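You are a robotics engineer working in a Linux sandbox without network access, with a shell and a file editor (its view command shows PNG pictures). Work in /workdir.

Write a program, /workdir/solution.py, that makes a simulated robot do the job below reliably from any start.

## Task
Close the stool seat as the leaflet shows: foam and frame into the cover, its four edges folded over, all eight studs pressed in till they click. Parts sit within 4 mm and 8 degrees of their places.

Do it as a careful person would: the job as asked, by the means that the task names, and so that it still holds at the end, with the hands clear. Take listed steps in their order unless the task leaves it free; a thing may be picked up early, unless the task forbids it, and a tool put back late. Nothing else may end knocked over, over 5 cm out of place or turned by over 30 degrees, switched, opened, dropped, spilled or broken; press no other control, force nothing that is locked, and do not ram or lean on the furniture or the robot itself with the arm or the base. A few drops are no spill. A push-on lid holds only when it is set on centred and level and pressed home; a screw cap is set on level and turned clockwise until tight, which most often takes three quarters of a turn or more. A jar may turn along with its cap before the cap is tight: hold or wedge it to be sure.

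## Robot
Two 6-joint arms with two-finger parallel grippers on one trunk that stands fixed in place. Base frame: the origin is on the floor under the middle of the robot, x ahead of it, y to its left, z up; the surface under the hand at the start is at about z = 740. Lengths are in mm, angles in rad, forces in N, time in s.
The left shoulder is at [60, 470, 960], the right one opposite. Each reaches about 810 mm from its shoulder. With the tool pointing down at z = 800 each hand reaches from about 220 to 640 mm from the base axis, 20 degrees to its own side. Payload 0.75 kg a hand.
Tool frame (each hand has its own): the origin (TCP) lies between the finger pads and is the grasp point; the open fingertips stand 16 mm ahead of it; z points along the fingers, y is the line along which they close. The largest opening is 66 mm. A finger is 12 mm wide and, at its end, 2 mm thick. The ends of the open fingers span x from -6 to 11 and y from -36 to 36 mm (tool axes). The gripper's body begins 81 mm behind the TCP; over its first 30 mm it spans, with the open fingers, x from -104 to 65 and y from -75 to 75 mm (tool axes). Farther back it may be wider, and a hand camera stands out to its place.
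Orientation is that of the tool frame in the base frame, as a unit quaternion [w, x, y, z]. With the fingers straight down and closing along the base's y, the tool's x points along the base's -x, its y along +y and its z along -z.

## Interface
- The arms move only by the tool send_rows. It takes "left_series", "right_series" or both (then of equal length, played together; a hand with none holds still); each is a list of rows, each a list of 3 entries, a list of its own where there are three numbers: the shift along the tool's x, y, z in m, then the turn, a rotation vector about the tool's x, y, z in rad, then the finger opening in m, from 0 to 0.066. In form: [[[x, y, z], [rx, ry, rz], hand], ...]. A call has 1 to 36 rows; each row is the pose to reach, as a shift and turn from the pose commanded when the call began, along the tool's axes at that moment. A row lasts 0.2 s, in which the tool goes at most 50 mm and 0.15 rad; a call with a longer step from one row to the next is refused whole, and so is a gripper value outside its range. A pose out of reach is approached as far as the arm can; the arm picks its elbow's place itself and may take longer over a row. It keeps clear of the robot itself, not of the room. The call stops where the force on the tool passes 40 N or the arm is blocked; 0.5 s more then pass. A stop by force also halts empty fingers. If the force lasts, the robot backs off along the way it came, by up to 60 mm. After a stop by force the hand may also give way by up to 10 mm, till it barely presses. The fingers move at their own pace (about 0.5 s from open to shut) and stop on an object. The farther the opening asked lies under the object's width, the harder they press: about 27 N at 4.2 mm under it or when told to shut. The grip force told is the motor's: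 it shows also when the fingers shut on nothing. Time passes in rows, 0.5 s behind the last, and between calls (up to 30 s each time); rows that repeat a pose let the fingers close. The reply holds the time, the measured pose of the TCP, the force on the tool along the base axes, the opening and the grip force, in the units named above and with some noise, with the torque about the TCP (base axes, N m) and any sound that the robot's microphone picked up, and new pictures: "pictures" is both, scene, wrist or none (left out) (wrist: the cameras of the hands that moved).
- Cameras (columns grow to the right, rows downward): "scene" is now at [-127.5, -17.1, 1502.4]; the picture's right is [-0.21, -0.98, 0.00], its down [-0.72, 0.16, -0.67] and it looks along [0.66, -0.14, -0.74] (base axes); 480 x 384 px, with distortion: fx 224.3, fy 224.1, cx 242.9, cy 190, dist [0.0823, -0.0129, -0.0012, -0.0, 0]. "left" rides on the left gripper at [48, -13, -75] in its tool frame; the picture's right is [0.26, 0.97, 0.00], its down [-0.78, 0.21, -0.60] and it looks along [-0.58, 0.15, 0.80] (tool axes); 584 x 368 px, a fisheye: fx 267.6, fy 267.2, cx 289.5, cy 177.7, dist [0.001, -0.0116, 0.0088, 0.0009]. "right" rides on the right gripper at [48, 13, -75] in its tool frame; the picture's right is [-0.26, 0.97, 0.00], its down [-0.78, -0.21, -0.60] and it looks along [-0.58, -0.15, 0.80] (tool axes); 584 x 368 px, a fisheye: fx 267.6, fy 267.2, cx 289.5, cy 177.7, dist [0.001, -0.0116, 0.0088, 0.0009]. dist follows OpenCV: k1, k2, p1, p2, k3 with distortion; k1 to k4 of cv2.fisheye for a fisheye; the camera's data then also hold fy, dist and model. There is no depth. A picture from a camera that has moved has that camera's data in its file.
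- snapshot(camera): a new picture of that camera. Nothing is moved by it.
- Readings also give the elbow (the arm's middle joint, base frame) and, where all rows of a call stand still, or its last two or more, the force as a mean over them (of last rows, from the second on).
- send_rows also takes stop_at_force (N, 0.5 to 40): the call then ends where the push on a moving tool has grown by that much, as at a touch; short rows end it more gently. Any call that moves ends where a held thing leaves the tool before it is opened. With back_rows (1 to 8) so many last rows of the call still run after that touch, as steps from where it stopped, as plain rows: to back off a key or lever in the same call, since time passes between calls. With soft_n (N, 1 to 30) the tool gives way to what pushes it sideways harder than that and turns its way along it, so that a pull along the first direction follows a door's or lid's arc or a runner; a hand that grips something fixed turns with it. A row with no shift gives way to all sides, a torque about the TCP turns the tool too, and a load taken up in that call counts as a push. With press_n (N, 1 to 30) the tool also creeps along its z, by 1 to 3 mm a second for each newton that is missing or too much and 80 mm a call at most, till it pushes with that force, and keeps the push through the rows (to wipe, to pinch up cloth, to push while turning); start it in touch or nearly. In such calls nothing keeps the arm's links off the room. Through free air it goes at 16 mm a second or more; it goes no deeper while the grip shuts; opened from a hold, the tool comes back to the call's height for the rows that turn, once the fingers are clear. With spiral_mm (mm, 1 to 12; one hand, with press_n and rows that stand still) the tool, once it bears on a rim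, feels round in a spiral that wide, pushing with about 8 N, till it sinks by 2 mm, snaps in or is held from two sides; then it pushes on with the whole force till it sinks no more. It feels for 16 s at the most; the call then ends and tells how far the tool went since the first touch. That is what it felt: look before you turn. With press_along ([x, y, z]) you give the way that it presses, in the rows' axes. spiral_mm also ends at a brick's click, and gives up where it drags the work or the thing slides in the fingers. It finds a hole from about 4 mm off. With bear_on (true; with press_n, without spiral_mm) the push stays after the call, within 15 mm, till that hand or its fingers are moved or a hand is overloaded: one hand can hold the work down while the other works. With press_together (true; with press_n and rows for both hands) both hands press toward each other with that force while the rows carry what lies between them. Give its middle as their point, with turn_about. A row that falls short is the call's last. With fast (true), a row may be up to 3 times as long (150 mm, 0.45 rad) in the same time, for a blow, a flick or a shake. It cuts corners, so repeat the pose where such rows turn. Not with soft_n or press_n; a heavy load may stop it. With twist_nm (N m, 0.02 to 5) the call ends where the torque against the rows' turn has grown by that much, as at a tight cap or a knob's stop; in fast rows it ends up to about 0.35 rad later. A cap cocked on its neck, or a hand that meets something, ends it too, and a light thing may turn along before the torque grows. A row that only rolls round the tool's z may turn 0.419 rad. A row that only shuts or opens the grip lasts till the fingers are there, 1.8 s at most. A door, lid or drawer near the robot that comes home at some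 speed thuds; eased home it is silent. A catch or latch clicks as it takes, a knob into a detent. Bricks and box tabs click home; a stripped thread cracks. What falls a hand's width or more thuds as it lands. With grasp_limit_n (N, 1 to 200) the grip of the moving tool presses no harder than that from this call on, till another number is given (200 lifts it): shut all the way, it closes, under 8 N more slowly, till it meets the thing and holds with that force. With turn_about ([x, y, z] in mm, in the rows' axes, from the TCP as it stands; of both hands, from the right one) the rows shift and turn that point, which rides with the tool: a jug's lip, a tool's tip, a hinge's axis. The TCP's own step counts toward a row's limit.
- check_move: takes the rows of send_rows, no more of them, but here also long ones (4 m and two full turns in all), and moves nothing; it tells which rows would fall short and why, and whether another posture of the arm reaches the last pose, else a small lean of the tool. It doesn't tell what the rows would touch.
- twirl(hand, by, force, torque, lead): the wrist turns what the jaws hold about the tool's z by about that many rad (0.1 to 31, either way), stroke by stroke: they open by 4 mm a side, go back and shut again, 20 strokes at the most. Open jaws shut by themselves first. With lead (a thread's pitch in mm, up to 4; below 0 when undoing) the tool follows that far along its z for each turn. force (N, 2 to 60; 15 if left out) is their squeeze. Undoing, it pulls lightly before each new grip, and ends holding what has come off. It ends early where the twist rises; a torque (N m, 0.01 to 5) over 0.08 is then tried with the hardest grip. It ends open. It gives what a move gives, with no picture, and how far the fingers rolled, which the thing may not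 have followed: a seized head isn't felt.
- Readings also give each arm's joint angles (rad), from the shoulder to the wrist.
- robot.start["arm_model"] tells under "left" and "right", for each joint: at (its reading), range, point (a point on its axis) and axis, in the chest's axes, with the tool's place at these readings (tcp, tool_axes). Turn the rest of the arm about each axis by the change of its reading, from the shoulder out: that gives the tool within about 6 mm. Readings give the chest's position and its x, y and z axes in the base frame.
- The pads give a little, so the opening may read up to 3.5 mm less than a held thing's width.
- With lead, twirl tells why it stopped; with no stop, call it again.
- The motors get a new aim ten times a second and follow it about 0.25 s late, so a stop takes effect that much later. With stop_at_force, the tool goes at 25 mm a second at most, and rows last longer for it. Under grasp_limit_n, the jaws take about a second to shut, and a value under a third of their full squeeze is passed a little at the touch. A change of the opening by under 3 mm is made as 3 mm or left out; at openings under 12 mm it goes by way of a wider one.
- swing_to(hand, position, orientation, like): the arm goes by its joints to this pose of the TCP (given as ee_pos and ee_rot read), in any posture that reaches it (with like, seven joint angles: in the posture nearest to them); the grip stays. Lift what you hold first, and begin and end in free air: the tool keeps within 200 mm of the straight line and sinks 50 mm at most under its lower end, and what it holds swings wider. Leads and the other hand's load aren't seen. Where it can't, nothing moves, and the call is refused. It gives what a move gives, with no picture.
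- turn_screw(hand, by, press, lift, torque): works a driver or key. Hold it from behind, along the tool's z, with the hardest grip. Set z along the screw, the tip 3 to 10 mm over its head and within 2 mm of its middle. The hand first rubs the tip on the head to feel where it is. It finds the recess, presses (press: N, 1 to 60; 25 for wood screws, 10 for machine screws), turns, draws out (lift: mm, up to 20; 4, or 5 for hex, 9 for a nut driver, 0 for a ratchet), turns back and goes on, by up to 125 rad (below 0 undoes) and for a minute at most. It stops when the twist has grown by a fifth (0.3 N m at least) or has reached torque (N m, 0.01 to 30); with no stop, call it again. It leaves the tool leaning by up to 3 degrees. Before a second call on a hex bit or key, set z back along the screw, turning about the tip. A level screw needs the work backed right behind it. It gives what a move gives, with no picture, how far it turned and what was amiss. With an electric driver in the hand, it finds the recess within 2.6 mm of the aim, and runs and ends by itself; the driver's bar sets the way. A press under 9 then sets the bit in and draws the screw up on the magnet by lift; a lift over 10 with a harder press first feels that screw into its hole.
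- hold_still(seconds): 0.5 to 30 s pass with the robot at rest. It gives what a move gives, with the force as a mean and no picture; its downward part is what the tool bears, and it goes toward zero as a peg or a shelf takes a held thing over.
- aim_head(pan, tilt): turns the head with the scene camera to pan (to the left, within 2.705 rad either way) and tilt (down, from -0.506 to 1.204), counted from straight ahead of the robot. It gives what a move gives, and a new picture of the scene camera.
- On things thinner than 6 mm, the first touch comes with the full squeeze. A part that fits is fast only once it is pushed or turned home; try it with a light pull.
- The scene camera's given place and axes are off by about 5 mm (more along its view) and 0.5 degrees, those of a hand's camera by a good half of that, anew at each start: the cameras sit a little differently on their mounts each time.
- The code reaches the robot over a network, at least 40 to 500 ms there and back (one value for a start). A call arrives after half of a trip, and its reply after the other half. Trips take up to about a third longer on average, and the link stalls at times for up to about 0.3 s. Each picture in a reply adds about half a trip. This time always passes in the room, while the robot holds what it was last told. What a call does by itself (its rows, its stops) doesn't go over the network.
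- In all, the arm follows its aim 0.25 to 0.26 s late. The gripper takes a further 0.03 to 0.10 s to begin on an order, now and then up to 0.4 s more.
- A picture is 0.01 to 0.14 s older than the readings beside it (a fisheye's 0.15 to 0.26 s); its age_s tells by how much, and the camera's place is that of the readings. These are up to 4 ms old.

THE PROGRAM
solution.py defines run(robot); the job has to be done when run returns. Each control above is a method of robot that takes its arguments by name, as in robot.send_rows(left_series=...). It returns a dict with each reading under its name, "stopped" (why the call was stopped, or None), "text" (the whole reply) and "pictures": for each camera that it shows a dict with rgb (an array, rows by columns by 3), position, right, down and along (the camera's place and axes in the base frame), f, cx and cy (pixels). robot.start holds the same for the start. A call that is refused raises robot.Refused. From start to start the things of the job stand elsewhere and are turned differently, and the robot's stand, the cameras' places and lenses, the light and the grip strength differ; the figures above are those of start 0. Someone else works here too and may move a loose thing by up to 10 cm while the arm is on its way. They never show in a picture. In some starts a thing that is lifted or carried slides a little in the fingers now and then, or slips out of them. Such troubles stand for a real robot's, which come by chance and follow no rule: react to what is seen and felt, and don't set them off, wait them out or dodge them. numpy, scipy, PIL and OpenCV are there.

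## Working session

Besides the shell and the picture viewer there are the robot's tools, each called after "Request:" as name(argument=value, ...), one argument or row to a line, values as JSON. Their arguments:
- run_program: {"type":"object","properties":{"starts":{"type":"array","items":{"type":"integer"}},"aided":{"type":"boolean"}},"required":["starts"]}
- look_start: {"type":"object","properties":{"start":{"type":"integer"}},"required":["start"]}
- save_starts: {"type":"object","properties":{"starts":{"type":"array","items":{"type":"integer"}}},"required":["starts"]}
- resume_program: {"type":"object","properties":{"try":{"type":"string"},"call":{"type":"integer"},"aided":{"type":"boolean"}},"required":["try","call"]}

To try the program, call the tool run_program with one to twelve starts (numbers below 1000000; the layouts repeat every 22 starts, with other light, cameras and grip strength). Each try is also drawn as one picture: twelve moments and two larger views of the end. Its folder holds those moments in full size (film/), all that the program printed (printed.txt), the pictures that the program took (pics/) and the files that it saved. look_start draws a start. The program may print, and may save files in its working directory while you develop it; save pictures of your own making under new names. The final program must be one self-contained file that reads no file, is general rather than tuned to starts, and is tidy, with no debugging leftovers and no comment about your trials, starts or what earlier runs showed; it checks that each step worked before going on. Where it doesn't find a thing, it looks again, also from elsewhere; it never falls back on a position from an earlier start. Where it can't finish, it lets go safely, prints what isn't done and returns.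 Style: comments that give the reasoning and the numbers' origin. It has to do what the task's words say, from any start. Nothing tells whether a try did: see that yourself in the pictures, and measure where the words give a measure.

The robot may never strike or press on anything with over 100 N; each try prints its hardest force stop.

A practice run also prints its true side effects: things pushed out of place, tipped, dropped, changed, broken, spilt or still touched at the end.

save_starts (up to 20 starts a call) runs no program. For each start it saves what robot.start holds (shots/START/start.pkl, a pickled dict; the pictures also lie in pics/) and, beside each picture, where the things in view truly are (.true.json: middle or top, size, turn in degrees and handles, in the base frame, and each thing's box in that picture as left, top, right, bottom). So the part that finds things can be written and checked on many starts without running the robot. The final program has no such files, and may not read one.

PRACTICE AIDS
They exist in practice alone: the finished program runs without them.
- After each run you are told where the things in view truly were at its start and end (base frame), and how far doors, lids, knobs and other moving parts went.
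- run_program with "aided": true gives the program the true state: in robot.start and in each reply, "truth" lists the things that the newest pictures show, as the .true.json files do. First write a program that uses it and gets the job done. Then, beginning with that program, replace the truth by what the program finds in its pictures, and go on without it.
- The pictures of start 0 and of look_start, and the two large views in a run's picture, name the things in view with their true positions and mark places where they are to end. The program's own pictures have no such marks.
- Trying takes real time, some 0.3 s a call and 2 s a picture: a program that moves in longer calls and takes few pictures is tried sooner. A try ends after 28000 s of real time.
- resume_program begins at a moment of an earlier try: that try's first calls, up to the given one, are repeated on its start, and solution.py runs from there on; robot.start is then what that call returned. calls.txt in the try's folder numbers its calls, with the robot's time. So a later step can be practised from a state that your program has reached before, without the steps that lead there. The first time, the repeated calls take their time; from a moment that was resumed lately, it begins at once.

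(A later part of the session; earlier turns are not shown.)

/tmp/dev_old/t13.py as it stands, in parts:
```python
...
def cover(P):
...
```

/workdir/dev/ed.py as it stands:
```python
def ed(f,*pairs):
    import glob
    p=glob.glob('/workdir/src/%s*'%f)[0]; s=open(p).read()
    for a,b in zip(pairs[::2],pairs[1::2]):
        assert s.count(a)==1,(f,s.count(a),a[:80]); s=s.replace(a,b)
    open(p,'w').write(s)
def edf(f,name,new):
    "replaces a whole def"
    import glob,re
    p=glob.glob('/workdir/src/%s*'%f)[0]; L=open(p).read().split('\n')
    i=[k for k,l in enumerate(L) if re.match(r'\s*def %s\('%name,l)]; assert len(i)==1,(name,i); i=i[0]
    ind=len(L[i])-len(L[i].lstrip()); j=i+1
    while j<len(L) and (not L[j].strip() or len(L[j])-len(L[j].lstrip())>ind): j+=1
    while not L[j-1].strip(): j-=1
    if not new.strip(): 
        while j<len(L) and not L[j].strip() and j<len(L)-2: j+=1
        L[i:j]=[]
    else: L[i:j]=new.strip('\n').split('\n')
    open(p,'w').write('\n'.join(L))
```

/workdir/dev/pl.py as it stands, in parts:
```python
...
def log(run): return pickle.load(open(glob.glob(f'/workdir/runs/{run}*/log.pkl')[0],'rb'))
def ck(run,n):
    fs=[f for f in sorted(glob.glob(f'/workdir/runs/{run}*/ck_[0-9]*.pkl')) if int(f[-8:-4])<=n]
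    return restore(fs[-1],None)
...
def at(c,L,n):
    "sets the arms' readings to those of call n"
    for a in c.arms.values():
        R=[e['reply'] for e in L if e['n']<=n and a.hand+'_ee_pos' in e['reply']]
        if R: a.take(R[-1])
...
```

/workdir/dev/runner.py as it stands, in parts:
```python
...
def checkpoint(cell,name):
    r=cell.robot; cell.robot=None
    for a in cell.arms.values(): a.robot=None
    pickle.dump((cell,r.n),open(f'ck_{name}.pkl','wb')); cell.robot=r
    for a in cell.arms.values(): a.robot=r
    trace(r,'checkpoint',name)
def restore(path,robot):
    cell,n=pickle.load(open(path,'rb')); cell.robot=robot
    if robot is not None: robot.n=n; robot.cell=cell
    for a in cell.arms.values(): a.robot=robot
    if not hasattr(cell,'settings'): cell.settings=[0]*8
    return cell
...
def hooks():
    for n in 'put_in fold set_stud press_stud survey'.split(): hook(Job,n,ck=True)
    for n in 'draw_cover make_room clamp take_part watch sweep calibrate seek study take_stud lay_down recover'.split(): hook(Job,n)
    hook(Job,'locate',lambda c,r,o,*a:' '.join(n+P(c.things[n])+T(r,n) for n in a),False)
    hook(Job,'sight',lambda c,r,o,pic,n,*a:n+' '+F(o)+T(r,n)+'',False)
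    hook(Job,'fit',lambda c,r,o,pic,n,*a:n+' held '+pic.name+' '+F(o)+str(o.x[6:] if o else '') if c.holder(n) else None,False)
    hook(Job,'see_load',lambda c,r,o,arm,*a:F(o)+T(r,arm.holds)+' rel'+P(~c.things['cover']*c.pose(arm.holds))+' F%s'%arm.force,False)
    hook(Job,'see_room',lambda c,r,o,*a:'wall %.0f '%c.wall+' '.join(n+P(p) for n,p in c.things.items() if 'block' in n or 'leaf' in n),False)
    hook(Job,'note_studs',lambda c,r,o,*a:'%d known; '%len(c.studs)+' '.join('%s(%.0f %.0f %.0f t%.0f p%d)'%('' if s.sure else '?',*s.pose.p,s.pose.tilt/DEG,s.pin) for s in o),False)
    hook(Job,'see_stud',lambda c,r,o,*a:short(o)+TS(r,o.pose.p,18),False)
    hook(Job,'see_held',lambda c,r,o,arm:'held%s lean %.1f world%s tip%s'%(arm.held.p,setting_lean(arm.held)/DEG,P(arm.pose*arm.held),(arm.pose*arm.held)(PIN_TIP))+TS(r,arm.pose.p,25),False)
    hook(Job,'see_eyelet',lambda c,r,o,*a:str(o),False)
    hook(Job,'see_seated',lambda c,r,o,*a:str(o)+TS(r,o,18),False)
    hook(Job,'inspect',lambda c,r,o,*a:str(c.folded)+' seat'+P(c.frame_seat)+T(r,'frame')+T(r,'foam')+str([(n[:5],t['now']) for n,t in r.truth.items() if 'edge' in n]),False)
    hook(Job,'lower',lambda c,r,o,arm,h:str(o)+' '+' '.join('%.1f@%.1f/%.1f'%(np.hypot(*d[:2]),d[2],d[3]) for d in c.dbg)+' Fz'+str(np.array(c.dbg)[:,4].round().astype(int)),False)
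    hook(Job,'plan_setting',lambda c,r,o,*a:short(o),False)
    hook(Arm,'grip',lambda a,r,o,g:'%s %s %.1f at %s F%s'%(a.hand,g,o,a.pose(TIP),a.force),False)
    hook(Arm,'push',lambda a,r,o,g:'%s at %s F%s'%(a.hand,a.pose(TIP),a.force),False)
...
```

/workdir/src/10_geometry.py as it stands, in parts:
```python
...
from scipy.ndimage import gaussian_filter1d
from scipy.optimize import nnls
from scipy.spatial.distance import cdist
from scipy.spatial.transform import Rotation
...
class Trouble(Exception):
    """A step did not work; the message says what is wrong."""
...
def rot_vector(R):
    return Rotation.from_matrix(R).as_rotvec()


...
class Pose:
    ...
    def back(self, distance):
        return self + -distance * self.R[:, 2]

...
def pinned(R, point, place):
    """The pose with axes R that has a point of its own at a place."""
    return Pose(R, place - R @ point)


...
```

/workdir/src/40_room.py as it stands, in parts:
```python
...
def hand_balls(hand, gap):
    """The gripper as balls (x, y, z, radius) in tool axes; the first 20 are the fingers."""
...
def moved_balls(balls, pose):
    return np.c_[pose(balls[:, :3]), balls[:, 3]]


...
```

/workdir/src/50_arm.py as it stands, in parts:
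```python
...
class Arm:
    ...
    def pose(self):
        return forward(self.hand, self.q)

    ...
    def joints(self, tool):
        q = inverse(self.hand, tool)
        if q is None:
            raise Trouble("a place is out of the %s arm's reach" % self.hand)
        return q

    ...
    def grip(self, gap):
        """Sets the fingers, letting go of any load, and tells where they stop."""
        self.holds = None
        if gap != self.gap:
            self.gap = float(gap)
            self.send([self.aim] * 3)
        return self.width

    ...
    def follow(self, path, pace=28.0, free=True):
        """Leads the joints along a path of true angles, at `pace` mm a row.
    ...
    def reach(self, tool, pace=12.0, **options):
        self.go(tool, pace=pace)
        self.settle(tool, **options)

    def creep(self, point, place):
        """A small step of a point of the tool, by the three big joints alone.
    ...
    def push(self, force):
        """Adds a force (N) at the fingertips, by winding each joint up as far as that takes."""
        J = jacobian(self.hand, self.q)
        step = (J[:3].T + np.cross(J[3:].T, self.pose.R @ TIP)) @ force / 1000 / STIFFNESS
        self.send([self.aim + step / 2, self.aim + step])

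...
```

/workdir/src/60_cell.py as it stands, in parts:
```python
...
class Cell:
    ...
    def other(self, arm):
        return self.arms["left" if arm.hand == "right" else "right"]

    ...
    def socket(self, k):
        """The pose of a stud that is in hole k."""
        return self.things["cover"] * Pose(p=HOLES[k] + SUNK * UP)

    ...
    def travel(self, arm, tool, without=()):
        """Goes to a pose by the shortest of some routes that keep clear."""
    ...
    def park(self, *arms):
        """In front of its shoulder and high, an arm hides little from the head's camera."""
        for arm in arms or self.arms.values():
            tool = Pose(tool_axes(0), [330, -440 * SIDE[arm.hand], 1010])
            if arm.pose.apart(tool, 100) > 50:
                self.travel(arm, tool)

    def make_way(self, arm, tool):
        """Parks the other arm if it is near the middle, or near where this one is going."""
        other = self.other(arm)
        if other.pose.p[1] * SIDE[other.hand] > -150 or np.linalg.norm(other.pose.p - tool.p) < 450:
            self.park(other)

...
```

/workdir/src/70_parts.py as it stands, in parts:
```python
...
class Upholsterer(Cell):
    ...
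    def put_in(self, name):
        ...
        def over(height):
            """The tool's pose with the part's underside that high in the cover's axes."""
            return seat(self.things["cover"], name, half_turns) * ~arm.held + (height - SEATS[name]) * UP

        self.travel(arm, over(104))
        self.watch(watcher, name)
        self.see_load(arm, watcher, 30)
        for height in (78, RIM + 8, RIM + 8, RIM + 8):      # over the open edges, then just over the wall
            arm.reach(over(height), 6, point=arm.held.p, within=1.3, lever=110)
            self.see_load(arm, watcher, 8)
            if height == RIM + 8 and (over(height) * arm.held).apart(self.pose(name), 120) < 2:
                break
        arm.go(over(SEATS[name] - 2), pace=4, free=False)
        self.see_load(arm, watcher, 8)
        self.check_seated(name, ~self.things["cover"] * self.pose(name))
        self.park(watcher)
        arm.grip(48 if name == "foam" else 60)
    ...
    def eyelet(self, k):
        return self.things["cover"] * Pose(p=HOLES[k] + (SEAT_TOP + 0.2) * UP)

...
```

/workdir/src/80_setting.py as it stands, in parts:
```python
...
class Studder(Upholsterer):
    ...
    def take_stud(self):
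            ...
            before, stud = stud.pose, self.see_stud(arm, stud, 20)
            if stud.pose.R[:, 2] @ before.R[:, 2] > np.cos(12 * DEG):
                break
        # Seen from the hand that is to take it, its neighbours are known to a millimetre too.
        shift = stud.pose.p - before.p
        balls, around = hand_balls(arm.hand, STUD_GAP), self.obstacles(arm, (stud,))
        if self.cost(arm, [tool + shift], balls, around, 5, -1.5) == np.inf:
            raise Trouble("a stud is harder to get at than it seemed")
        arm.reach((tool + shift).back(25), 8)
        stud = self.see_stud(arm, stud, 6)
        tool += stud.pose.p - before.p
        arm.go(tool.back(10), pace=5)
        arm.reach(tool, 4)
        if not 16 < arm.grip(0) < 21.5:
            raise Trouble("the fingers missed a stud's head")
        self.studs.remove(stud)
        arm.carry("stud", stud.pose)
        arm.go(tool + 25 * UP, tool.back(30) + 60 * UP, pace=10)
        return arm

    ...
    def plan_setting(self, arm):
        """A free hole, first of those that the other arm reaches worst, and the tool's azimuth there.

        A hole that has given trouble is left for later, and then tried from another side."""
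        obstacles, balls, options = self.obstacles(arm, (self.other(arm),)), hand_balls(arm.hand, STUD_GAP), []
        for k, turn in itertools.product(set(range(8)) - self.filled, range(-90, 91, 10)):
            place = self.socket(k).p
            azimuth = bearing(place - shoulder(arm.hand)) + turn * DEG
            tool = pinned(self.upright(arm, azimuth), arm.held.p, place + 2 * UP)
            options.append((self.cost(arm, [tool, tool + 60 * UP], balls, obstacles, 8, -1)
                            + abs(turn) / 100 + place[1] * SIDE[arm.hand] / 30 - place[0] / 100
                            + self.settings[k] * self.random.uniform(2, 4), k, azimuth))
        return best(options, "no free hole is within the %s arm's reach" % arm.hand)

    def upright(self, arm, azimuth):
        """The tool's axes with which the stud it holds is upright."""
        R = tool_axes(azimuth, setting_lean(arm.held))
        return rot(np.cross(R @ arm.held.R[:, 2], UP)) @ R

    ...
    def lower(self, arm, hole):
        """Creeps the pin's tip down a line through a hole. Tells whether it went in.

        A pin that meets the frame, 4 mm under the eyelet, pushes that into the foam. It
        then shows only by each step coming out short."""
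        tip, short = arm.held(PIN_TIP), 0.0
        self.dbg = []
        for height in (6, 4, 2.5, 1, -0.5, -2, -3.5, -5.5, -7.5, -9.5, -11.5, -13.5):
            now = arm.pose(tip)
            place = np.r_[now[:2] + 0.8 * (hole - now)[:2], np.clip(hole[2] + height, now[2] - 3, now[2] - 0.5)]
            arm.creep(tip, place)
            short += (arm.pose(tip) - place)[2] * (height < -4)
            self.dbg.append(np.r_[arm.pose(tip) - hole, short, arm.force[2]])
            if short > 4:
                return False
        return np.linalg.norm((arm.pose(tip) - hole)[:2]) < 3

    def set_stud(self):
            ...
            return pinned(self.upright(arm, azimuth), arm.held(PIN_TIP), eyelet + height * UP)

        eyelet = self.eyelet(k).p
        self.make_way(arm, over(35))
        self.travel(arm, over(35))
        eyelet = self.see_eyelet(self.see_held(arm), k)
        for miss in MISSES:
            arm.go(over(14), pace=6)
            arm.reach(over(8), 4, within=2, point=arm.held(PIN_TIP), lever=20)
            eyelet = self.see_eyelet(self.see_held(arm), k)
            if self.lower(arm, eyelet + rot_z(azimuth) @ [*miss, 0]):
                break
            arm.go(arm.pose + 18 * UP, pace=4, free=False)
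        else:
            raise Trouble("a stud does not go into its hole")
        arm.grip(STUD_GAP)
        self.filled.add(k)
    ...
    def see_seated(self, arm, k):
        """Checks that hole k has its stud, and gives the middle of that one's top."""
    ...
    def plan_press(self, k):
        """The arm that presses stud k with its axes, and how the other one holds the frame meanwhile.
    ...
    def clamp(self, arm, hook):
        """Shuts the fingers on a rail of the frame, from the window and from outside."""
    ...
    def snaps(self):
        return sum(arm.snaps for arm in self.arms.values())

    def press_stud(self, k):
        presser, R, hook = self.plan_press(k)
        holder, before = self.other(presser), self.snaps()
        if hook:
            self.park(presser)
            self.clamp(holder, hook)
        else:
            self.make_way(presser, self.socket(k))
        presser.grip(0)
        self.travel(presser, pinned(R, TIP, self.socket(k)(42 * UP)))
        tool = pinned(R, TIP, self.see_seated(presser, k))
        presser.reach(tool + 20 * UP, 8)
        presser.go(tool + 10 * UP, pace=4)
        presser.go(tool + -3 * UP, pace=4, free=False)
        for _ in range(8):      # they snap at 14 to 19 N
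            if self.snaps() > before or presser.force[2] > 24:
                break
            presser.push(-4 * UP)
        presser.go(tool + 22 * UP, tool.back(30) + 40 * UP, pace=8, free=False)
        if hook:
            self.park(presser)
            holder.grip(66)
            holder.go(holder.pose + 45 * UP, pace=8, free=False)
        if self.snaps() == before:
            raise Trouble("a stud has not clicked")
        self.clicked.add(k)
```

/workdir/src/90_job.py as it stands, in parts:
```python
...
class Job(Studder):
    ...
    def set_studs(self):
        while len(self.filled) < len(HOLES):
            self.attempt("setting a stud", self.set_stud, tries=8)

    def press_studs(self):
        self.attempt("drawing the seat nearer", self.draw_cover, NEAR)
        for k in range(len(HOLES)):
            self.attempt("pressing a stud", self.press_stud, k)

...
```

```bash
cd /workdir; cut -c1-260 runs/053_start3/trace.txt | grep -v "note_studs\|checkpoint" | head -130
```

```text
 295 set_stud
 295   take_stud
 295     grip -> left 36 35.5 at [345.92 113.14 855.68] F[-0.7  1.5 -7. ]
 297         sight -> block left n66/72 s1.00 (550.3 298.8 741.2 y90.1 t0.2)
 297     see_stud -> stud(617.0 213.3 764.5 y164.8 t0.6) sure=True pin=9T(613 215 754 t0)
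 301         sight -> block left n51/72 s0.98 (550.5 298.7 741.6 y90.0 t0.4)
 301     see_stud -> stud(617.4 213.3 764.5 y164.8 t0.4) sure=True pin=9T(613 215 754 t0)
 306     grip -> left 0 18.5 at [620.34 213.9  761.35] F[-13.8   7.3   3.9]
 308   see_held -> held[ 3.35  0.12 12.53] lean 30.4 world(602.5 208.1 853.6 y15.2 t1.1) tip[602.27 208.48 832.57]T(598 210 844 t2)
 308   plan_setting -> [2, -1.1315101558744107]
 310   see_held -> held[ 3.68  0.06 12.15] lean 30.4 world(501.6 30.4 864.1 y-64.8 t0.1) tip[501.61  30.41 843.13]T(499 31 854 t1)
 310   see_eyelet -> [500.02  30.17 809.03]
 313   see_held -> held[ 3.29  0.18 12.78] lean 30.3 world(501.3 30.3 835.8 y-64.5 t0.2) tip[501.18  30.34 814.79]T(498 32 826 t0)
 313   see_eyelet -> [500.12  29.99 809.39]
 325   lower -> True 0.6@5.7/0.0 0.8@4.8/0.0 0.9@3.2/0.0 0.4@1.4/0.0 0.2@-1.3/0.0 0.1@-1.3/0.0 0.2@-2.8/0.0 0.9@-5.5/-0.0 1.2@-7.1/0.4 0.8@-10.9/-0.9 0.7@-11.0/-0.4 0.6@-13.1/-0.1 Fz[2 2 2 3 1 3 3 7 4 3 4 4]
 326   grip -> left 36 35.5 at [501.04  26.25 814.37] F[-11.4  10.6   1.8]
 328   see_seated -> [501.04  28.89 821.91]T(497 31 807 t0)
 328 set_stud
 328   take_stud
 330     grip -> right 36 35.7 at [ 324.22 -440.12  996.68] F[ 2.6 -1.   1.1]
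 332         sight -> block right n40/72 s1.00 (547.5 -361.3 738.6 y90.0 t0.4)
 332     see_stud -> stud(622.2 -356.3 760.3 y144.1 t0.6) sure=True pin=5T(621 -356 754 t0)
 335         sight -> block right n38/72 s1.00 (547.9 -362.2 738.8 y90.1 t0.2)
 335     see_stud -> stud(622.7 -356.3 760.3 y144.1 t0.3) sure=True pin=7T(621 -356 754 t0)
 338     grip -> right 0 18.5 at [ 624.94 -357.05  757.91] F[-12.4  -3.9   3.5]
 340   see_held -> held[ 3.34  0.22 13.13] lean 25.8 world(613.1 -348.9 848.7 y-30.0 t0.9) tip[ 612.77 -348.69  827.68]T(611 -348 843 t0)
 340   plan_setting -> [7, 1.6169530244700583]
 342   see_held -> held[ 3.25  0.2  13.5 ] lean 24.9 world(417.5 -142.7 864.5 y92.4 t0.3) tip[ 417.52 -142.62  843.52]T(417 -143 858 t0)
 342   see_eyelet -> [ 411.68 -142.35  809.  ]
 345   see_held -> held[ 3.25  0.21 13.3 ] lean 25.0 world(412.0 -143.7 837.9 y92.6 t0.2) tip[ 411.97 -143.76  816.88]T(412 -144 831 t0)
 345   see_eyelet -> [ 411.5  -142.5   809.03]
 357   lower -> True 2.3@4.7/0.0 1.3@4.4/0.0 0.4@0.4/0.0 0.2@0.4/0.0 0.8@-0.3/0.0 1.0@-1.0/0.0 0.7@-3.2/0.0 0.7@-4.5/1.0 0.3@-8.2/0.3 0.3@-8.7/1.1 0.4@-11.6/1.0 0.2@-12.6/2.0 Fz[2 2 2 2 3 1 2 4 1 3 2 3]
 358   grip -> right 36 35.5 at [ 411.77 -139.88  814.09] F[-2.9 -1.3  3.1]
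 360   see_seated -> [ 411.95 -141.53  819.99]T(412 -142 807 t0)
 360 set_stud
 360   take_stud
 360     grip -> left 36 35.5 at [327.58 439.24 994.66] F[ 9.3 -1.6  1. ]
 362     see_stud -> stud(694.3 216.5 764.8 y132.2 t0.4) sure=True pin=14T(689 220 754 t0)
 369     see_stud -> stud(693.9 217.3 765.3 y132.2 t0.3) sure=True pin=14T(689 220 754 t0)
 372     grip -> left 0 18.5 at [696.2  215.17 762.57] F[-20.5   6.4   3.6]
 374   see_held -> held[ 3.    0.09 11.93] lean 35.2 world(684.0 229.4 855.9 y-44.7 t0.5) tip[684.14 229.23 834.93]T(679 232 845 t1)
 374   plan_setting -> [0, -0.14559702984451717]
 377   see_held -> held[ 3.14  0.03 12.19] lean 35.3 world(300.8 77.4 862.8 y-8.4 t0.8) tip[300.52  77.32 841.78]T(297 77 856 t1)
 377   see_eyelet -> [301.04  78.28 807.23]
 380   see_held -> held[ 2.99  0.16 12.47] lean 35.0 world(300.8 78.3 835.7 y-8.5 t0.1) tip[300.76  78.31 814.7 ]T(296 77 829 t0)
 380   see_eyelet -> [301.11  78.48 807.58]
 392   lower -> True 0.8@5.7/0.0 1.2@2.3/0.0 1.7@0.4/0.0 0.9@0.2/0.0 1.4@0.2/0.0 1.4@-1.7/0.0 0.3@-2.1/0.0 1.3@-5.4/-0.3 1.0@-7.4/-0.2 0.6@-10.0/-0.8 0.6@-11.6/-0.9 0.4@-13.9/-1.3 Fz[4 3 3 2 3 3 2 3 3 3 3 4]
 393   grip -> left 36 35.5 at [304.22  75.28 812.12] F[-2.2  3.6  3.2]
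 395   see_seated -> [302.62  77.91 819.49]T(298 77 807 t0)
 395 set_stud
 395   take_stud
 395     study stud(696.2 -337.4 753.6 y58.8 t67.8) sure=True pin=0
 396       grip -> right 66 65.6 at [ 323.93 -440.67  994.08] F[-0.2 -0.3 -2.8]
 398       see_stud -> stud(692.2 -341.6 759.7 y-174.0 t0.1) sure=True pin=8T(692 -342 754 t0)
 400     grip -> right 36 35.5 at [ 646.45 -356.65  808.94] F[-7.9 -1.   2.4]
 402     see_stud -> stud(693.0 -341.6 759.2 y-174.0 t0.2) sure=True pin=8T(692 -342 754 t0)
 405     see_stud -> stud(694.0 -341.3 758.6 y-174.0 t0.2) sure=True pin=8T(692 -342 754 t0)
 409     grip -> right 0 18.5 at [ 695.79 -341.    755.76] F[-7.  -0.8  2. ]
 411   see_held -> held[ 3.36  0.31 11.82] lean 25.8 world(682.5 -345.0 849.9 y15.0 t0.6) tip[ 682.42 -345.14  828.93]T(681 -345 845 t0)
 411   plan_setting -> [3, 1.2502904701288853]
 413   see_held -> held[ 3.35  0.23 11.83] lean 25.5 world(471.0 -104.3 864.6 y71.5 t0.2) tip[ 471.   -104.2   843.62]T(470 -104 858 t0)
 413   see_eyelet -> [ 464.77 -106.36  809.22]
 416   see_held -> held[ 3.07  0.16 12.51] lean 25.7 world(463.7 -106.0 837.4 y71.7 t0.3) tip[ 463.62 -106.07  816.41]T(463 -107 831 t0)
 416   see_eyelet -> [ 464.56 -106.25  809.1 ]
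 428   lower -> True 1.6@4.7/0.0 1.6@3.7/0.0 0.7@2.5/0.0 0.5@0.7/0.0 1.3@-0.8/0.0 1.5@-0.6/0.0 1.0@-2.7/0.0 0.4@-5.5/0.0 0.4@-6.4/1.1 0.3@-9.7/0.8 0.2@-11.6/0.7 0.4@-12.7/1.4 Fz[2 3 2 2 2 2 2 2 3 2 2 4]
 429   grip -> right 36 35.5 at [ 466.1  -103.67  814.01] F[-3.  -0.5 -1.3]
 431   see_seated -> [ 465.97 -105.33  820.29]T(465 -105 807 t0)
 431 set_stud
 431   take_stud
 431     study stud(608.0 -302.0 755.0 y0.0 t0.0) sure=False pin=0
 432       grip -> right 66 65.5 at [ 464.14 -112.9   859.14] F[ 7.7  5.7 -3. ]
 434           sight -> block right n27/72 s1.00 (546.0 -360.2 739.3 y90.1 t0.4)
 434       see_stud -> stud(606.8 -289.8 759.4 y-132.2 t0.1) sure=True pin=8T(606 -290 754 t0)
 435     grip -> right 36 35.5 at [ 586.2  -335.21  806.69] F[-1.9  1.1  2.6]
 437         sight -> block right n64/72 s0.98 (547.5 -358.4 740.6 y89.9 t0.7)
 437     see_stud -> stud(608.4 -291.4 759.9 y-132.2 t0.7) sure=True pin=8T(606 -290 754 t0)
 439         sight -> block right n55/72 s1.00 (547.9 -360.6 739.4 y90.0 t0.4)
 439     see_stud -> stud(608.4 -291.0 760.0 y-132.2 t0.4) sure=True pin=8T(606 -290 754 t0)
 442     grip -> right 0 18.5 at [ 611.2  -290.95  756.89] F[-11.5  -5.2   3.7]
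 444   see_held -> held[ 3.25  0.3  11.77] lean 26.1 world(598.5 -283.6 849.7 y-30.1 t1.2) tip[ 598.25 -283.31  828.71]T(596 -283 844 t1)
 444   plan_setting -> [5, 1.8410538564797503]
 446   see_held -> held[ 3.04  0.13 12.53] lean 25.6 world(302.6 -115.6 864.0 y105.7 t0.2) tip[ 302.6  -115.54  843.01]T(302 -116 857 t0)
 446   see_eyelet -> [ 298.57 -114.96  807.82]
 449   see_held -> held[ 2.97  0.15 12.56] lean 25.6 world(298.2 -115.5 836.4 y105.4 t0.4) tip[ 298.19 -115.68  815.39]T(298 -116 829 t0)
 449   see_eyelet -> [ 298.33 -115.95  808.69]
 461   lower -> True 1.3@7.1/0.0 0.4@4.8/0.0 0.1@1.7/0.0 1.3@-0.1/0.0 1.4@-1.2/0.0 1.4@-2.7/0.0 1.1@-2.9/0.0 0.6@-6.0/-0.5 1.4@-7.1/-0.1 1.8@-8.1/1.3 0.3@-10.6/1.8 0.4@-14.7/0.5 Fz[3 4 2 2 2 2 3 3 1 3 4 3]
 462   grip -> right 36 34.9 at [ 296.61 -112.57  812.2 ] F[-6.2 -6.4  5.5]
 464   see_seated -> [ 302.69 -113.79  820.19]T(302 -114 807 t0)
 464 set_stud
 464   take_stud
 464     sweep 1 14
 465       grip -> right 66 65.6 at [ 300.72 -122.83  855.17] F[-2.2 -0.7 -5.7]
 467         sight -> block right n26/72 s1.00 (547.9 -361.8 739.0 y90.0 t0.2)
 468       grip -> left 66 65.6 at [323.59 440.3  994.99] F[2.6 0.8 0.8]
 470         sight -> block left n36/72 s1.00 (550.6 296.9 740.6 y90.1 t0.2)
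 470       grip -> right 66 65.6 at [ 637.1  -361.95  837.03] F[3.2 2.  3.9]
 472         sight -> block right n72/72 s1.00 (547.3 -360.7 739.6 y90.1 t0.1)
 472       grip -> left 66 65.6 at [588.97 302.21 868.61] F[-17.4   7.5  -0.4]
 475         sight -> block left n27/72 s0.96 (550.3 298.4 740.7 y89.8 t0.1)
 475       grip -> left 66 65.6 at [567.09 175.18 859.33] F[-22.2  10.7  -2. ]
 477       grip -> right 66 65.6 at [ 325.75 -441.36  993.44] F[7.9 2.5 1.3]
 479       grip -> left 66 65.6 at [716.06 328.89 840.63] F[ 8.4 -0.8  3.2]
 481         sight -> block left n66/72 s1.00 (552.2 299.8 740.5 y90.0 t0.2)
 481       grip -> right 66 65.6 at [ 693.07 -523.93  833.57] F[-13.3  -0.3   1.1]
 483         sight -> block right n45/72 s1.00 (547.4 -360.7 738.8 y90.1 t0.5)
 483       grip -> right 66 65.6 at [ 612.95 -302.26  869.68] F[-15.8  -6.6  -1.5]
 486     make_room stud(581.4 -8.5 760.2 y-124.2 t0.7) sure=True pin=0
 486       draw_cover [337.   0. 740.]
 486         grip -> right 66 65.6 at [ 511.18 -124.65  876.79] F[-17.6 -12.   -2.1]
 488         sight -> cover n164/296 s0.89 (386.2 -13.6 740.8 y77.5 t0.2)T(385 -13 764 y-103 t0)
 500         locate -> cover(350.8 -4.0 740.3 y81.5 t0.0)T(347 -2 764 y-98 t0)
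 500         grip -> right 66 65.6 at [293.37   0.26 852.59] F[ 0.6  0.3 -5.7]
 502         sight -> cover n166/296 s0.89 (347.4 -3.3 740.8 y81.7 t0.1)T(347 -2 764 y-98 t0)
 514         locate -> cover(340.8 -2.2 740.3 y82.0 t0.0)T(337 -1 764 y-98 t0)
 515     grip -> right 36 35.5 at [284.49   3.87 854.28] F[ 5.1  8.2 -2.5]
 517     see_stud -> stud(579.8 -8.3 760.5 y-140.6 t0.7) sure=True pin=8T(580 -8 754 t0)
 519     see_stud -> stud(580.3 -7.8 760.5 y-140.6 t0.5) sure=True pin=10T(580 -8 754 t0)
 527     grip -> right 0 18.5 at [578.69  -5.87 753.74] F[-11.7  -9.6   3.6]
 529   see_held -> held[-0.75  0.18 10.46] lean 35.3 world(570.2 -20.8 850.6 y44.8 t0.8) tip[569.94 -21.01 829.61]T(569 -21 844 t0)
 529   TROUBLE in plan_setting no free hole is within the right arm's reach
 529   draw_cover [364.   0. 740.]
 530     grip -> left 66 65.6 at [324.99 440.03 992.36] F[-0.1 -1.  -7.1]
 532     sight -> cover n93/296 s0.80 (339.7 -1.2 740.4 y82.1 t0.2)T(337 -1 764 y-98 t0)
 540     locate -> cover(363.7 -7.5 740.2 y83.7 t0.0)T(358 -5 764 y-96 t0)
 540   TROUBLE in plan_setting no free hole is within the right arm's reach
 540 recover
 545   locate -> cover(363.5 -7.4 740.1 y83.9 t0.0)T(358 -5 764 y-96 t0)
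 545 set_stud
 546   see_held -> held[-0.53  0.24 10.07] lean 35.3 world(328.3 -440.2 999.9 y0.3 t35.3) tip[ 316.15 -440.1   982.8 ]T(322 -438 995 t34)
 546   TROUBLE in plan_setting no free hole is within the right arm's reach
```

```bash
cd /workdir/dev; cat > t3.py <<'E'
from pl import *
L=log('053'); c=ck('053',545); a=c.arms['right']
for e in L:
    if 514<e['n']<529:
        at(c,L,e['n']); print(e['n'],e['call'],len(e['args'].get('right_series',[])),a.pose(PINCH),a.q/DEG,(e['aims']['right']-a.read)/DEG,a.force)
E
python3 t3.py
```

```text
515 send_rows 3 [285.82   3.7  858.05] [57.2  46.77 55.86 17.71 86.22 61.76] [ 0.02 -2.67 -0.73  0.05  0.17  0.12] [ 5.1  8.2 -2.5]
516 send_rows 20 [556.89 -32.97 810.5 ] [40.54 50.18 63.53  4.85 31.51 -7.86] [16.68 -6.05 -8.39 12.87 55.06 69.73] [2.3 2.1 4.1]
517 send_rows 2 [556.91 -33.14 810.  ] [40.53 50.2  63.59  4.85 31.43 -7.74] [-0.1  -0.39 -0.12  0.13 -0.35 -0.15] [2.2 2.2 3.5]
518 send_rows 9 [568.85 -18.27 781.48] [40.86 57.4  55.07  4.44 32.78 -7.17] [-0.43 -7.58  8.4   0.54 -1.7  -0.73] [-13.7 -12.1   3.3]
519 send_rows 2 [568.84 -18.18 781.58] [40.87 57.39 55.07  4.44 32.78 -7.17] [ 0.16 -0.37 -0.85 -0.29  0.12  0.36] [-13.  -11.5   3.1]
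520 send_rows 8 [575.87 -11.61 768.83] [40.9  61.32 49.67  4.27 34.31 -7.06] [ 0.13 -4.3   4.54 -0.12 -1.41  0.25] [-12.8 -11.    3.7]
521 send_rows 4 [579.9   -8.66 761.49] [40.89 63.63 46.41  4.04 35.33 -6.83] [ 0.15 -2.86  2.63 -0.11 -1.09  0.3 ] [-15.2 -13.2   3.3]
522 send_rows 2 [583.1   -7.92 762.87] [40.9  63.97 45.65  3.24 35.18 -5.85] [ 0.13 -0.75 -0.06  0.5  -0.05 -0.34] [-2.4 -2.2  3. ]
523 send_rows 2 [579.74  -7.73 760.22] [41.07 63.99 45.87  3.35 35.6  -6.08] [-0.04 -0.68 -0.47  0.39 -0.98 -0.01] [3.2 2.2 3.3]
524 send_rows 3 [581.24  -7.17 763.98] [40.92 64.02 45.07  3.88 36.34 -6.65] [ 0.31 -0.71  0.97 -0.4  -0.85  0.29] [ 6.8  6.2 -5.1]
525 send_rows 3 [580.4   -9.98 760.38] [40.85 63.84 46.05  3.58 35.81 -5.97] [-0.05 -3.42 -0.73  0.28 -0.31 -0.67] [2.7 2.4 3.4]
526 send_rows 2 [577.84  -7.02 758.18] [41.13 63.99 46.25  3.87 35.3  -6.65] [-0.33 -0.54 -0.3   0.14  0.38  0.37] [3.8 3.5 2.7]
527 send_rows 3 [577.11  -7.47 757.05] [41.12 64.08 46.19  3.98 35.59 -6.65] [ 0.06 -0.62 -0.24  0.06 -0.46 -0.12] [-11.7  -9.6   3.6]
528 send_rows 13 [568.92 -22.36 846.73] [40.67 51.19 54.01  3.35 40.41 -6.08] [ 0.5  12.26 -8.06  0.69 -5.28 -0.7 ] [15.4 13.4 -3.5]
```

```bash
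cd /workdir/dev; cat > e.py <<'E'
from ed import *
edf('50_','settle','''
    def settle(self, tool, within=1.2, point=TIP, degrees=2.0):
        """Corrects in free air until a point of the tool is that near its place, and its axes too."""
        for _ in range(2):
            if np.linalg.norm(rot_vector(tool.R @ self.pose.R.T)) > degrees * DEG:
                self.follow([self.joints(tool)], 6)
        for _ in range(8):
            miss = tool(point) - self.pose(point)
            if np.linalg.norm(miss) < within:
                break
            self.creep(point, self.pose(point) + miss * min(0.8, 4 / np.linalg.norm(miss)))
''')
ed('10_','from scipy.optimize import nnls\n','')
ed('70_','point=arm.held.p, within=1.3, lever=110)','point=arm.held.p, within=1, degrees=0.6)')
ed('80_','within=2, point=arm.held(PIN_TIP), lever=20)','within=2.5, point=arm.held(PIN_TIP))',
'''        arm.go(tool.back(10), pace=5)
        arm.reach(tool, 4)
''','''        arm.go(tool.back(8), pace=4)
        arm.settle(tool, 1, PINCH)
''',
'arm.reach((tool + shift).back(25), 8)','arm.reach((tool + shift).back(25), 8, within=3)',
'''            place = self.socket(k).p
            azimuth''','''            place = self.eyelet(k).p - self.depth(arm) * UP
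            azimuth''',
'tool = pinned(self.upright(arm, azimuth), arm.held.p, place + 2 * UP)','tool = pinned(self.upright(arm, azimuth), arm.held(PIN_TIP), place)',
'''    def upright(self''','''    def depth(self, arm):
        """How far the pin can go in before the fingertips or the head come down on the cover."""
        fingers = moved_balls(hand_balls(arm.hand, STUD_GAP)[:20], ~arm.held)
        return min((fingers[:, 2] - fingers[:, 3]).min() - PIN_TIP[2] - 0.5, 13.5)

    def upright(self''',
'for height in (6, 4, 2.5, 1, -0.5, -2, -3.5, -5.5, -7.5, -9.5, -11.5, -13.5):','for height in np.r_[6, 4, 2.5, 1, -0.5, -2, np.linspace(-3.5, -self.depth(arm), 6)]:')
edf('80_','press_stud','''
    def press_stud(self, k):
        """Presses stud k until it is heard to snap."""
        if self.snaps() > len(self.clicked):        # it did so before a trouble broke the step off
            return self.clicked.add(k)
        presser, R, hook = self.plan_press(k)
        holder = self.other(presser)
        if hook:
            self.park(presser)
            self.clamp(holder, hook)
        else:
            self.make_way(presser, self.socket(k))
        presser.grip(0)
        self.travel(presser, pinned(R, TIP, self.socket(k)(42 * UP)))
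        tool = pinned(R, TIP, self.see_seated(presser, k))
        presser.go(tool + 20 * UP, tool + 8 * UP, pace=6)
        presser.settle(tool + 4 * UP)
        presser.go(tool + -3 * UP, pace=4, free=False)
        for _ in range(8):      # they snap at 14 to 19 N
            if self.snaps() > len(self.clicked) or presser.force[2] > 24:
                break
            presser.push(-4 * UP)
        presser.go(tool + 22 * UP, tool.back(30) + 40 * UP, pace=8, free=False)
        if hook:
            self.park(presser)
            holder.grip(66)
            holder.go(holder.pose + 45 * UP, pace=8, free=False)
        if self.snaps() == len(self.clicked):
            raise Trouble("a stud has not clicked")
        self.clicked.add(k)
''')
E
python3 e.py; grep -n "settle\|\.reach(" ../src/*.py; ls ../runs/053_start3/
cat > exp.py <<'E'
def experiment(robot):
    c=restore('/workdir/runs/053_start3/ck_0545.pkl',robot); c.set_studs(); checkpoint(c,'%04d'%robot.n); c.press_studs(); c.park()
E
python3 -c "import runner"
```

```text
../src/50_arm.py:132:    def settle(self, tool, within=1.2, point=TIP, degrees=2.0):
../src/50_arm.py:145:        self.settle(tool, **options)
../src/70_parts.py:85:            arm.reach(side * (hook + [-12, 0, 25]), 8)
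../src/70_parts.py:127:        arm.reach((self.things[name] * grip).back(32))
../src/70_parts.py:130:        arm.reach(tool.back(22), 6)
../src/70_parts.py:199:            arm.reach(over(height), 6, point=arm.held.p, within=1, degrees=0.6)
../src/70_parts.py:290:        arm.reach(tools[1], 8)
../src/80_setting.py:122:        arm.reach((tool + shift).back(25), 8, within=3)
../src/80_setting.py:126:        arm.settle(tool, 1, PINCH)
../src/80_setting.py:178:        arm.reach(tool + 12 * UP, 8)
../src/80_setting.py:260:            arm.reach(over(8), 4, within=2.5, point=arm.held(PIN_TIP))
../src/80_setting.py:315:        arm.reach(tool + 22 * UP, 6)
../src/80_setting.py:341:        presser.settle(tool + 4 * UP)
calls.txt
ck_0295.pkl
ck_0328.pkl
ck_0360.pkl
ck_0395.pkl
ck_0431.pkl
ck_0464.pkl
ck_0545.pkl
ck_0549.pkl
ck_0553.pkl
ck_0557.pkl
ck_0561.pkl
ck_0565.pkl
ck_0569.pkl
film
film.png
log.pkl
pics
printed.txt
solution.py
trace.txt
```

Request:
resume_program(
  try="053_start3",
  call=545,
  aided=true,
)

```text
start 3: the program ran to its end; ended at 1396 s after 164 calls; force stops 0; side effects: none; picture: runs/054_start3/film.png
truly, at the start (base frame, mm): sewn seat cover middle [394.0, -57.0, 764.0], turned -101.0 degrees; cored foam cushion middle [360.0, 262.0, 760.0], turned -4.0 degrees; webbed stool frame middle [344.0, -415.0, 750.0], turned -2.0 degrees; seat stud middle [689.0, 220.0, 754.0], turned -39.0 degrees; seat stud middle [613.0, 215.0, 754.0], turned -160.0 degrees; seat stud middle [614.0, 292.0, 754.0], turned -133.0 degrees; seat stud middle [554.0, 158.0, 754.0], turned -42.0 degrees; seat stud middle [692.0, -342.0, 754.0], turned 0.0 degrees; seat stud middle [621.0, -356.0, 754.0], turned -108.0 degrees; seat stud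 middle [606.0, -290.0, 754.0], turned -31.0 degrees; right cover edge middle [365.0, -215.0, 790.0], turned to 132.0 degrees (shut 0.0, open 140.0); notched rail middle [418.0, 785.0, 764.0], turned -90.0 degrees; front cover edge middle [251.0, -30.0, 790.0], turned to 132.0 degrees (shut 0.0, open 140.0); back cover edge middle [537.0, -84.0, 790.0], turned to 132.0 degrees (shut 0.0, open 140.0); long cleat middle [353.0, 872.0, 746.0], turned -90.0 degrees; stud block middle [546.0, -360.0, 752.0], turned -90.0 degrees
truly, at the end (base frame, mm): sewn seat cover middle [362.0, -4.0, 764.0], turned -96.0 degrees; cored foam cushion middle [360.0, -6.0, 764.0], turned -96.0 degrees; webbed stool frame middle [363.0, -5.0, 794.0], turned 84.0 degrees; seat stud middle [270.0, 76.0, 806.0], turned 2.0 degrees; seat stud middle [472.0, 54.0, 806.0], turned 128.0 degrees; seat stud middle [319.0, 118.0, 807.0], turned -68.0 degrees; seat stud middle [434.0, 105.0, 806.0], turned 26.0 degrees; seat stud middle [254.0, -63.0, 806.0], turned -132.0 degrees; seat stud middle [457.0, -86.0, 806.0], turned 62.0 degrees; seat stud middle [408.0, -127.0, 806.0], turned 22.0 degrees; seat stud middle [292.0, -114.0, 806.0], turned 112.0 degrees; stud block middle [546.0, -360.0, 752.0], turned -90.0 degrees; stud block middle [546.0, 300.0, 752.0], turned -90.0 degrees; right cover edge middle [348.0, -132.0, 803.0], turned to -0.0 degrees (shut 0.0, open 140.0); left cover edge middle [376.0, 123.0, 803.0], turned to -0.0 degrees (shut 0.0, open 140.0); notched rail middle [418.0, 785.0, 764.0], turned -90.0 degrees
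truly, parts that move: right cover edge turns from 0 (shut) to 140 (open) degrees: 132 at the start, -0 to 132 on the way, -0 at the end; front cover edge turns from 0 (shut) to 140 (open) degrees: 132 at the start, -0 to 132 on the way, -0 at the end; back cover edge turns from 0 (shut) to 140 (open) degrees: 132 at the start, -0 to 132 on the way, -0 at the end; left cover edge turns from 0 (shut) to 140 (open) degrees: -0 at the start, -0 to -0 on the way, -0 at the end
calls 709 pics 17 real 391 s cpu 4
```

```bash
cd /workdir; cut -c1-220 runs/054_start3/trace.txt | grep -v "note_studs\|checkpoint" | head -130
```

```text
 545 set_stud
 546   see_held -> held[-0.55  0.25 10.1 ] lean 35.3 world(328.6 -440.1 999.9 y0.3 t35.2) tip[ 316.46 -440.01  982.77]T(322 -438 995 t34)
 546   plan_setting -> [1, 0.2491810112617573]
 548   see_held -> held[-0.74  0.19 10.53] lean 35.6 world(255.4 -64.6 865.4 y14.2 t0.6) tip[255.15 -64.55 844.41]T(253 -64 857 t1)
 548   see_eyelet -> [250.15 -63.81 808.68]
 551   see_held -> held[-0.38  0.26  9.76] lean 34.4 world(249.8 -64.6 837.0 y14.2 t1.2) tip[250.22 -64.63 815.98]T(248 -65 828 t1)
 551   see_eyelet -> [249.71 -63.85 809.36]
 563   lower -> False 0.5@6.0/0.0 0.8@4.2/0.0 0.2@2.4/0.0 1.0@0.6/0.0 0.4@0.4/0.0 0.3@-2.2/0.0 0.6@-3.2/0.0 0.7@-3.6/1.4 0.9@-5.4/2.7 1.1@-8.2/2.6 1.3@-8.8/3.5 1.3@-8.9/5.8 Fz[ 3  2  3  1  3  3  3  3 10  3  5  8]
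 568   see_held -> held[-0.38  0.38  8.89] lean 39.3 world(248.9 -63.8 839.5 y14.3 t5.0) tip[247.32 -64.64 818.6 ]T(247 -64 830 t5)
 568   see_eyelet -> [249.89 -63.93 809.29]
 580   lower -> True 1.7@4.4/0.0 1.3@3.1/0.0 0.4@2.4/0.0 0.6@2.1/0.0 0.9@-0.4/0.0 1.1@-2.7/0.0 1.0@-3.2/0.0 0.8@-4.3/0.5 0.7@-5.8/0.8 0.7@-8.2/0.0 0.4@-8.2/0.5 0.3@-8.3/2.1 Fz[3 2 2 3 3 2 3 2 7 4 4 6]
 581   grip -> right 36 35.5 at [252.97 -63.18 814.6 ] F[ 0.1 -2.   0.6]
 583   see_seated -> [252.49 -61.48 820.94]T(248 -62 807 t0)
 583 draw_cover [364.   0. 740.]
 583 press_stud 0
 583   clamp right (44.4 99.0 67.4 y0.0 t150.0)
 584     grip -> right 66 65.6 at [238.42 -65.78 855.22] F[ 1.9 -1.1  0.3]
 586     sight -> cover n93/280 s0.75 (358.2 -4.9 742.5 y83.9 t0.8)T(358 -3 764 y-96 t0)
 594     grip -> right 0 53.0 at [265.9   59.93 800.54] F[ 1.4  3.4 -7.7]
 595   grip -> left 0 0.0 at [324.23 439.18 995.35] F[ 2.5 -0.3  0.9]
 597   see_seated -> [267.38  78.17 822.76]T(264 78 809 t0)
 602   push -> left at [269.26  75.5  824.84] F[ 1.1 -0.2 13. ]
 603     !! heard snap stopped None press_stud/push
 603   push -> left at [268.62  75.68 823.27] F[ 1.9 -1.8 12.8]
 606   grip -> right 66 66.0 at [267.    61.04 803.88] F[-0.3  2.3 -5.2]
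 607 press_stud 1
 608   clamp left (-44.4 99.0 67.4 y-180.0 t150.0)
 609     grip -> left 66 65.6 at [324.   440.92 994.82] F[ 6.3 -0.8  0.2]
 611     sight -> cover n106/280 s0.87 (362.3 -4.6 740.7 y83.7 t0.1)T(359 -4 764 y-96 t0)
 617     grip -> left 0 53.0 at [257.77 -48.31 797.  ] F[ 2.2 -2.  -8.3]
 618   grip -> right 0 0.0 at [ 324.95 -442.51  995.2 ] F[7.8 0.4 2.6]
 620   see_seated -> [249.38 -61.98 822.83]T(250 -63 809 t0)
 628     !! heard snap stopped None press_stud/push
 628   push -> right at [249.51 -59.57 825.43] F[-2.7  1.5 11.4]
 631   grip -> left 66 66.0 at [257.65 -49.12 798.76] F[-0.7  0.8 -4.6]
 632 press_stud 2
 633   clamp right (44.4 -99.0 67.4 y0.0 t150.0)
 634     grip -> right 66 66.0 at [ 324.2  -441.52  993.33] F[5.9 0.7 0.5]
 636     sight -> cover n115/280 s0.78 (360.6 -6.1 741.4 y83.9 t0.4)T(359 -4 764 y-96 t0)
 643     grip -> right 0 53.0 at [464.73  39.58 800.7 ] F[ 3.1  4.1 -7.7]
 644   grip -> left 0 0.0 at [325.16 442.76 995.84] F[ 2.4  1.1 -1.3]
 646   see_seated -> [473.8   51.37 823.16]T(470 54 809 t0)
 655   push -> left at [475.6   50.14 826.71] F[ 1.8 -1.1 11.6]
 656     !! heard snap stopped None press_stud/push
 656   push -> left at [475.53  49.96 825.52] F[-7.9  4.6 15.1]
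 659   grip -> right 66 66.0 at [465.25  38.12 803.01] F[-1.9 -1.3 -4.3]
 660 press_stud 3
 661   clamp left (-43.2 -99.0 66.2 y-180.0 t144.0)
 662     grip -> left 66 65.8 at [325.17 441.03 995.22] F[ 1.8 -0.2 -1.2]
 664     sight -> cover NoneT(360 -5 764 y-97 t0)
 665     sight -> cover n176/269 s0.79 (366.5 -7.1 740.2 y82.9 t0.0)T(360 -5 764 y-97 t0)
 672     grip -> left 0 52.9 at [455.82 -72.93 796.82] F[10.6 -9.8 -7.4]
 673   grip -> right 0 0.0 at [ 325.45 -443.14  995.89] F[ 4.2 -0.7  0.5]
 675   see_seated -> [455.97 -86.41 820.73]T(456 -87 807 t0)
 679   push -> right at [457.49 -84.73 824.12] F[ 0.3 -0.8 12.3]
 680     !! heard snap stopped None press_stud/push
 680   push -> right at [457.06 -84.62 823.3 ] F[ 2.3  1.5 16.2]
 681   !! heard pop stopped None press_stud
 683     !! heard snap stopped None press_stud/grip
 683   grip -> left 66 66.0 at [456.7  -72.9  800.64] F[-1.8  2.5 -3. ]
 684 press_stud 4
 684 press_stud 5
 685   grip -> right 0 0.0 at [ 326.86 -441.06  995.05] F[8.5 0.8 0.9]
 687   see_seated -> [ 293.91 -115.62  820.31]T(292 -115 807 t0)
 690   !! heard snap stopped None press_stud
 691 press_stud 6
 693   grip -> left 0 0.0 at [325.01 440.16 993.87] F[ 5.   1.1 -0.3]
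 695   see_seated -> [436.88 104.28 820.98]T(434 105 807 t0)
 699   !! heard snap stopped None press_stud
 700 press_stud 7
 701   grip -> right 0 0.0 at [ 325.53 -442.27  993.64] F[8.6 0.5 2. ]
 703   see_seated -> [ 408.96 -128.38  820.47]T(408 -128 807 t0)
 707     !! heard snap stopped None press_stud/push
 707   push -> right at [ 408.13 -128.4   820.54] F[-4.9 -3.2 14.9]
```

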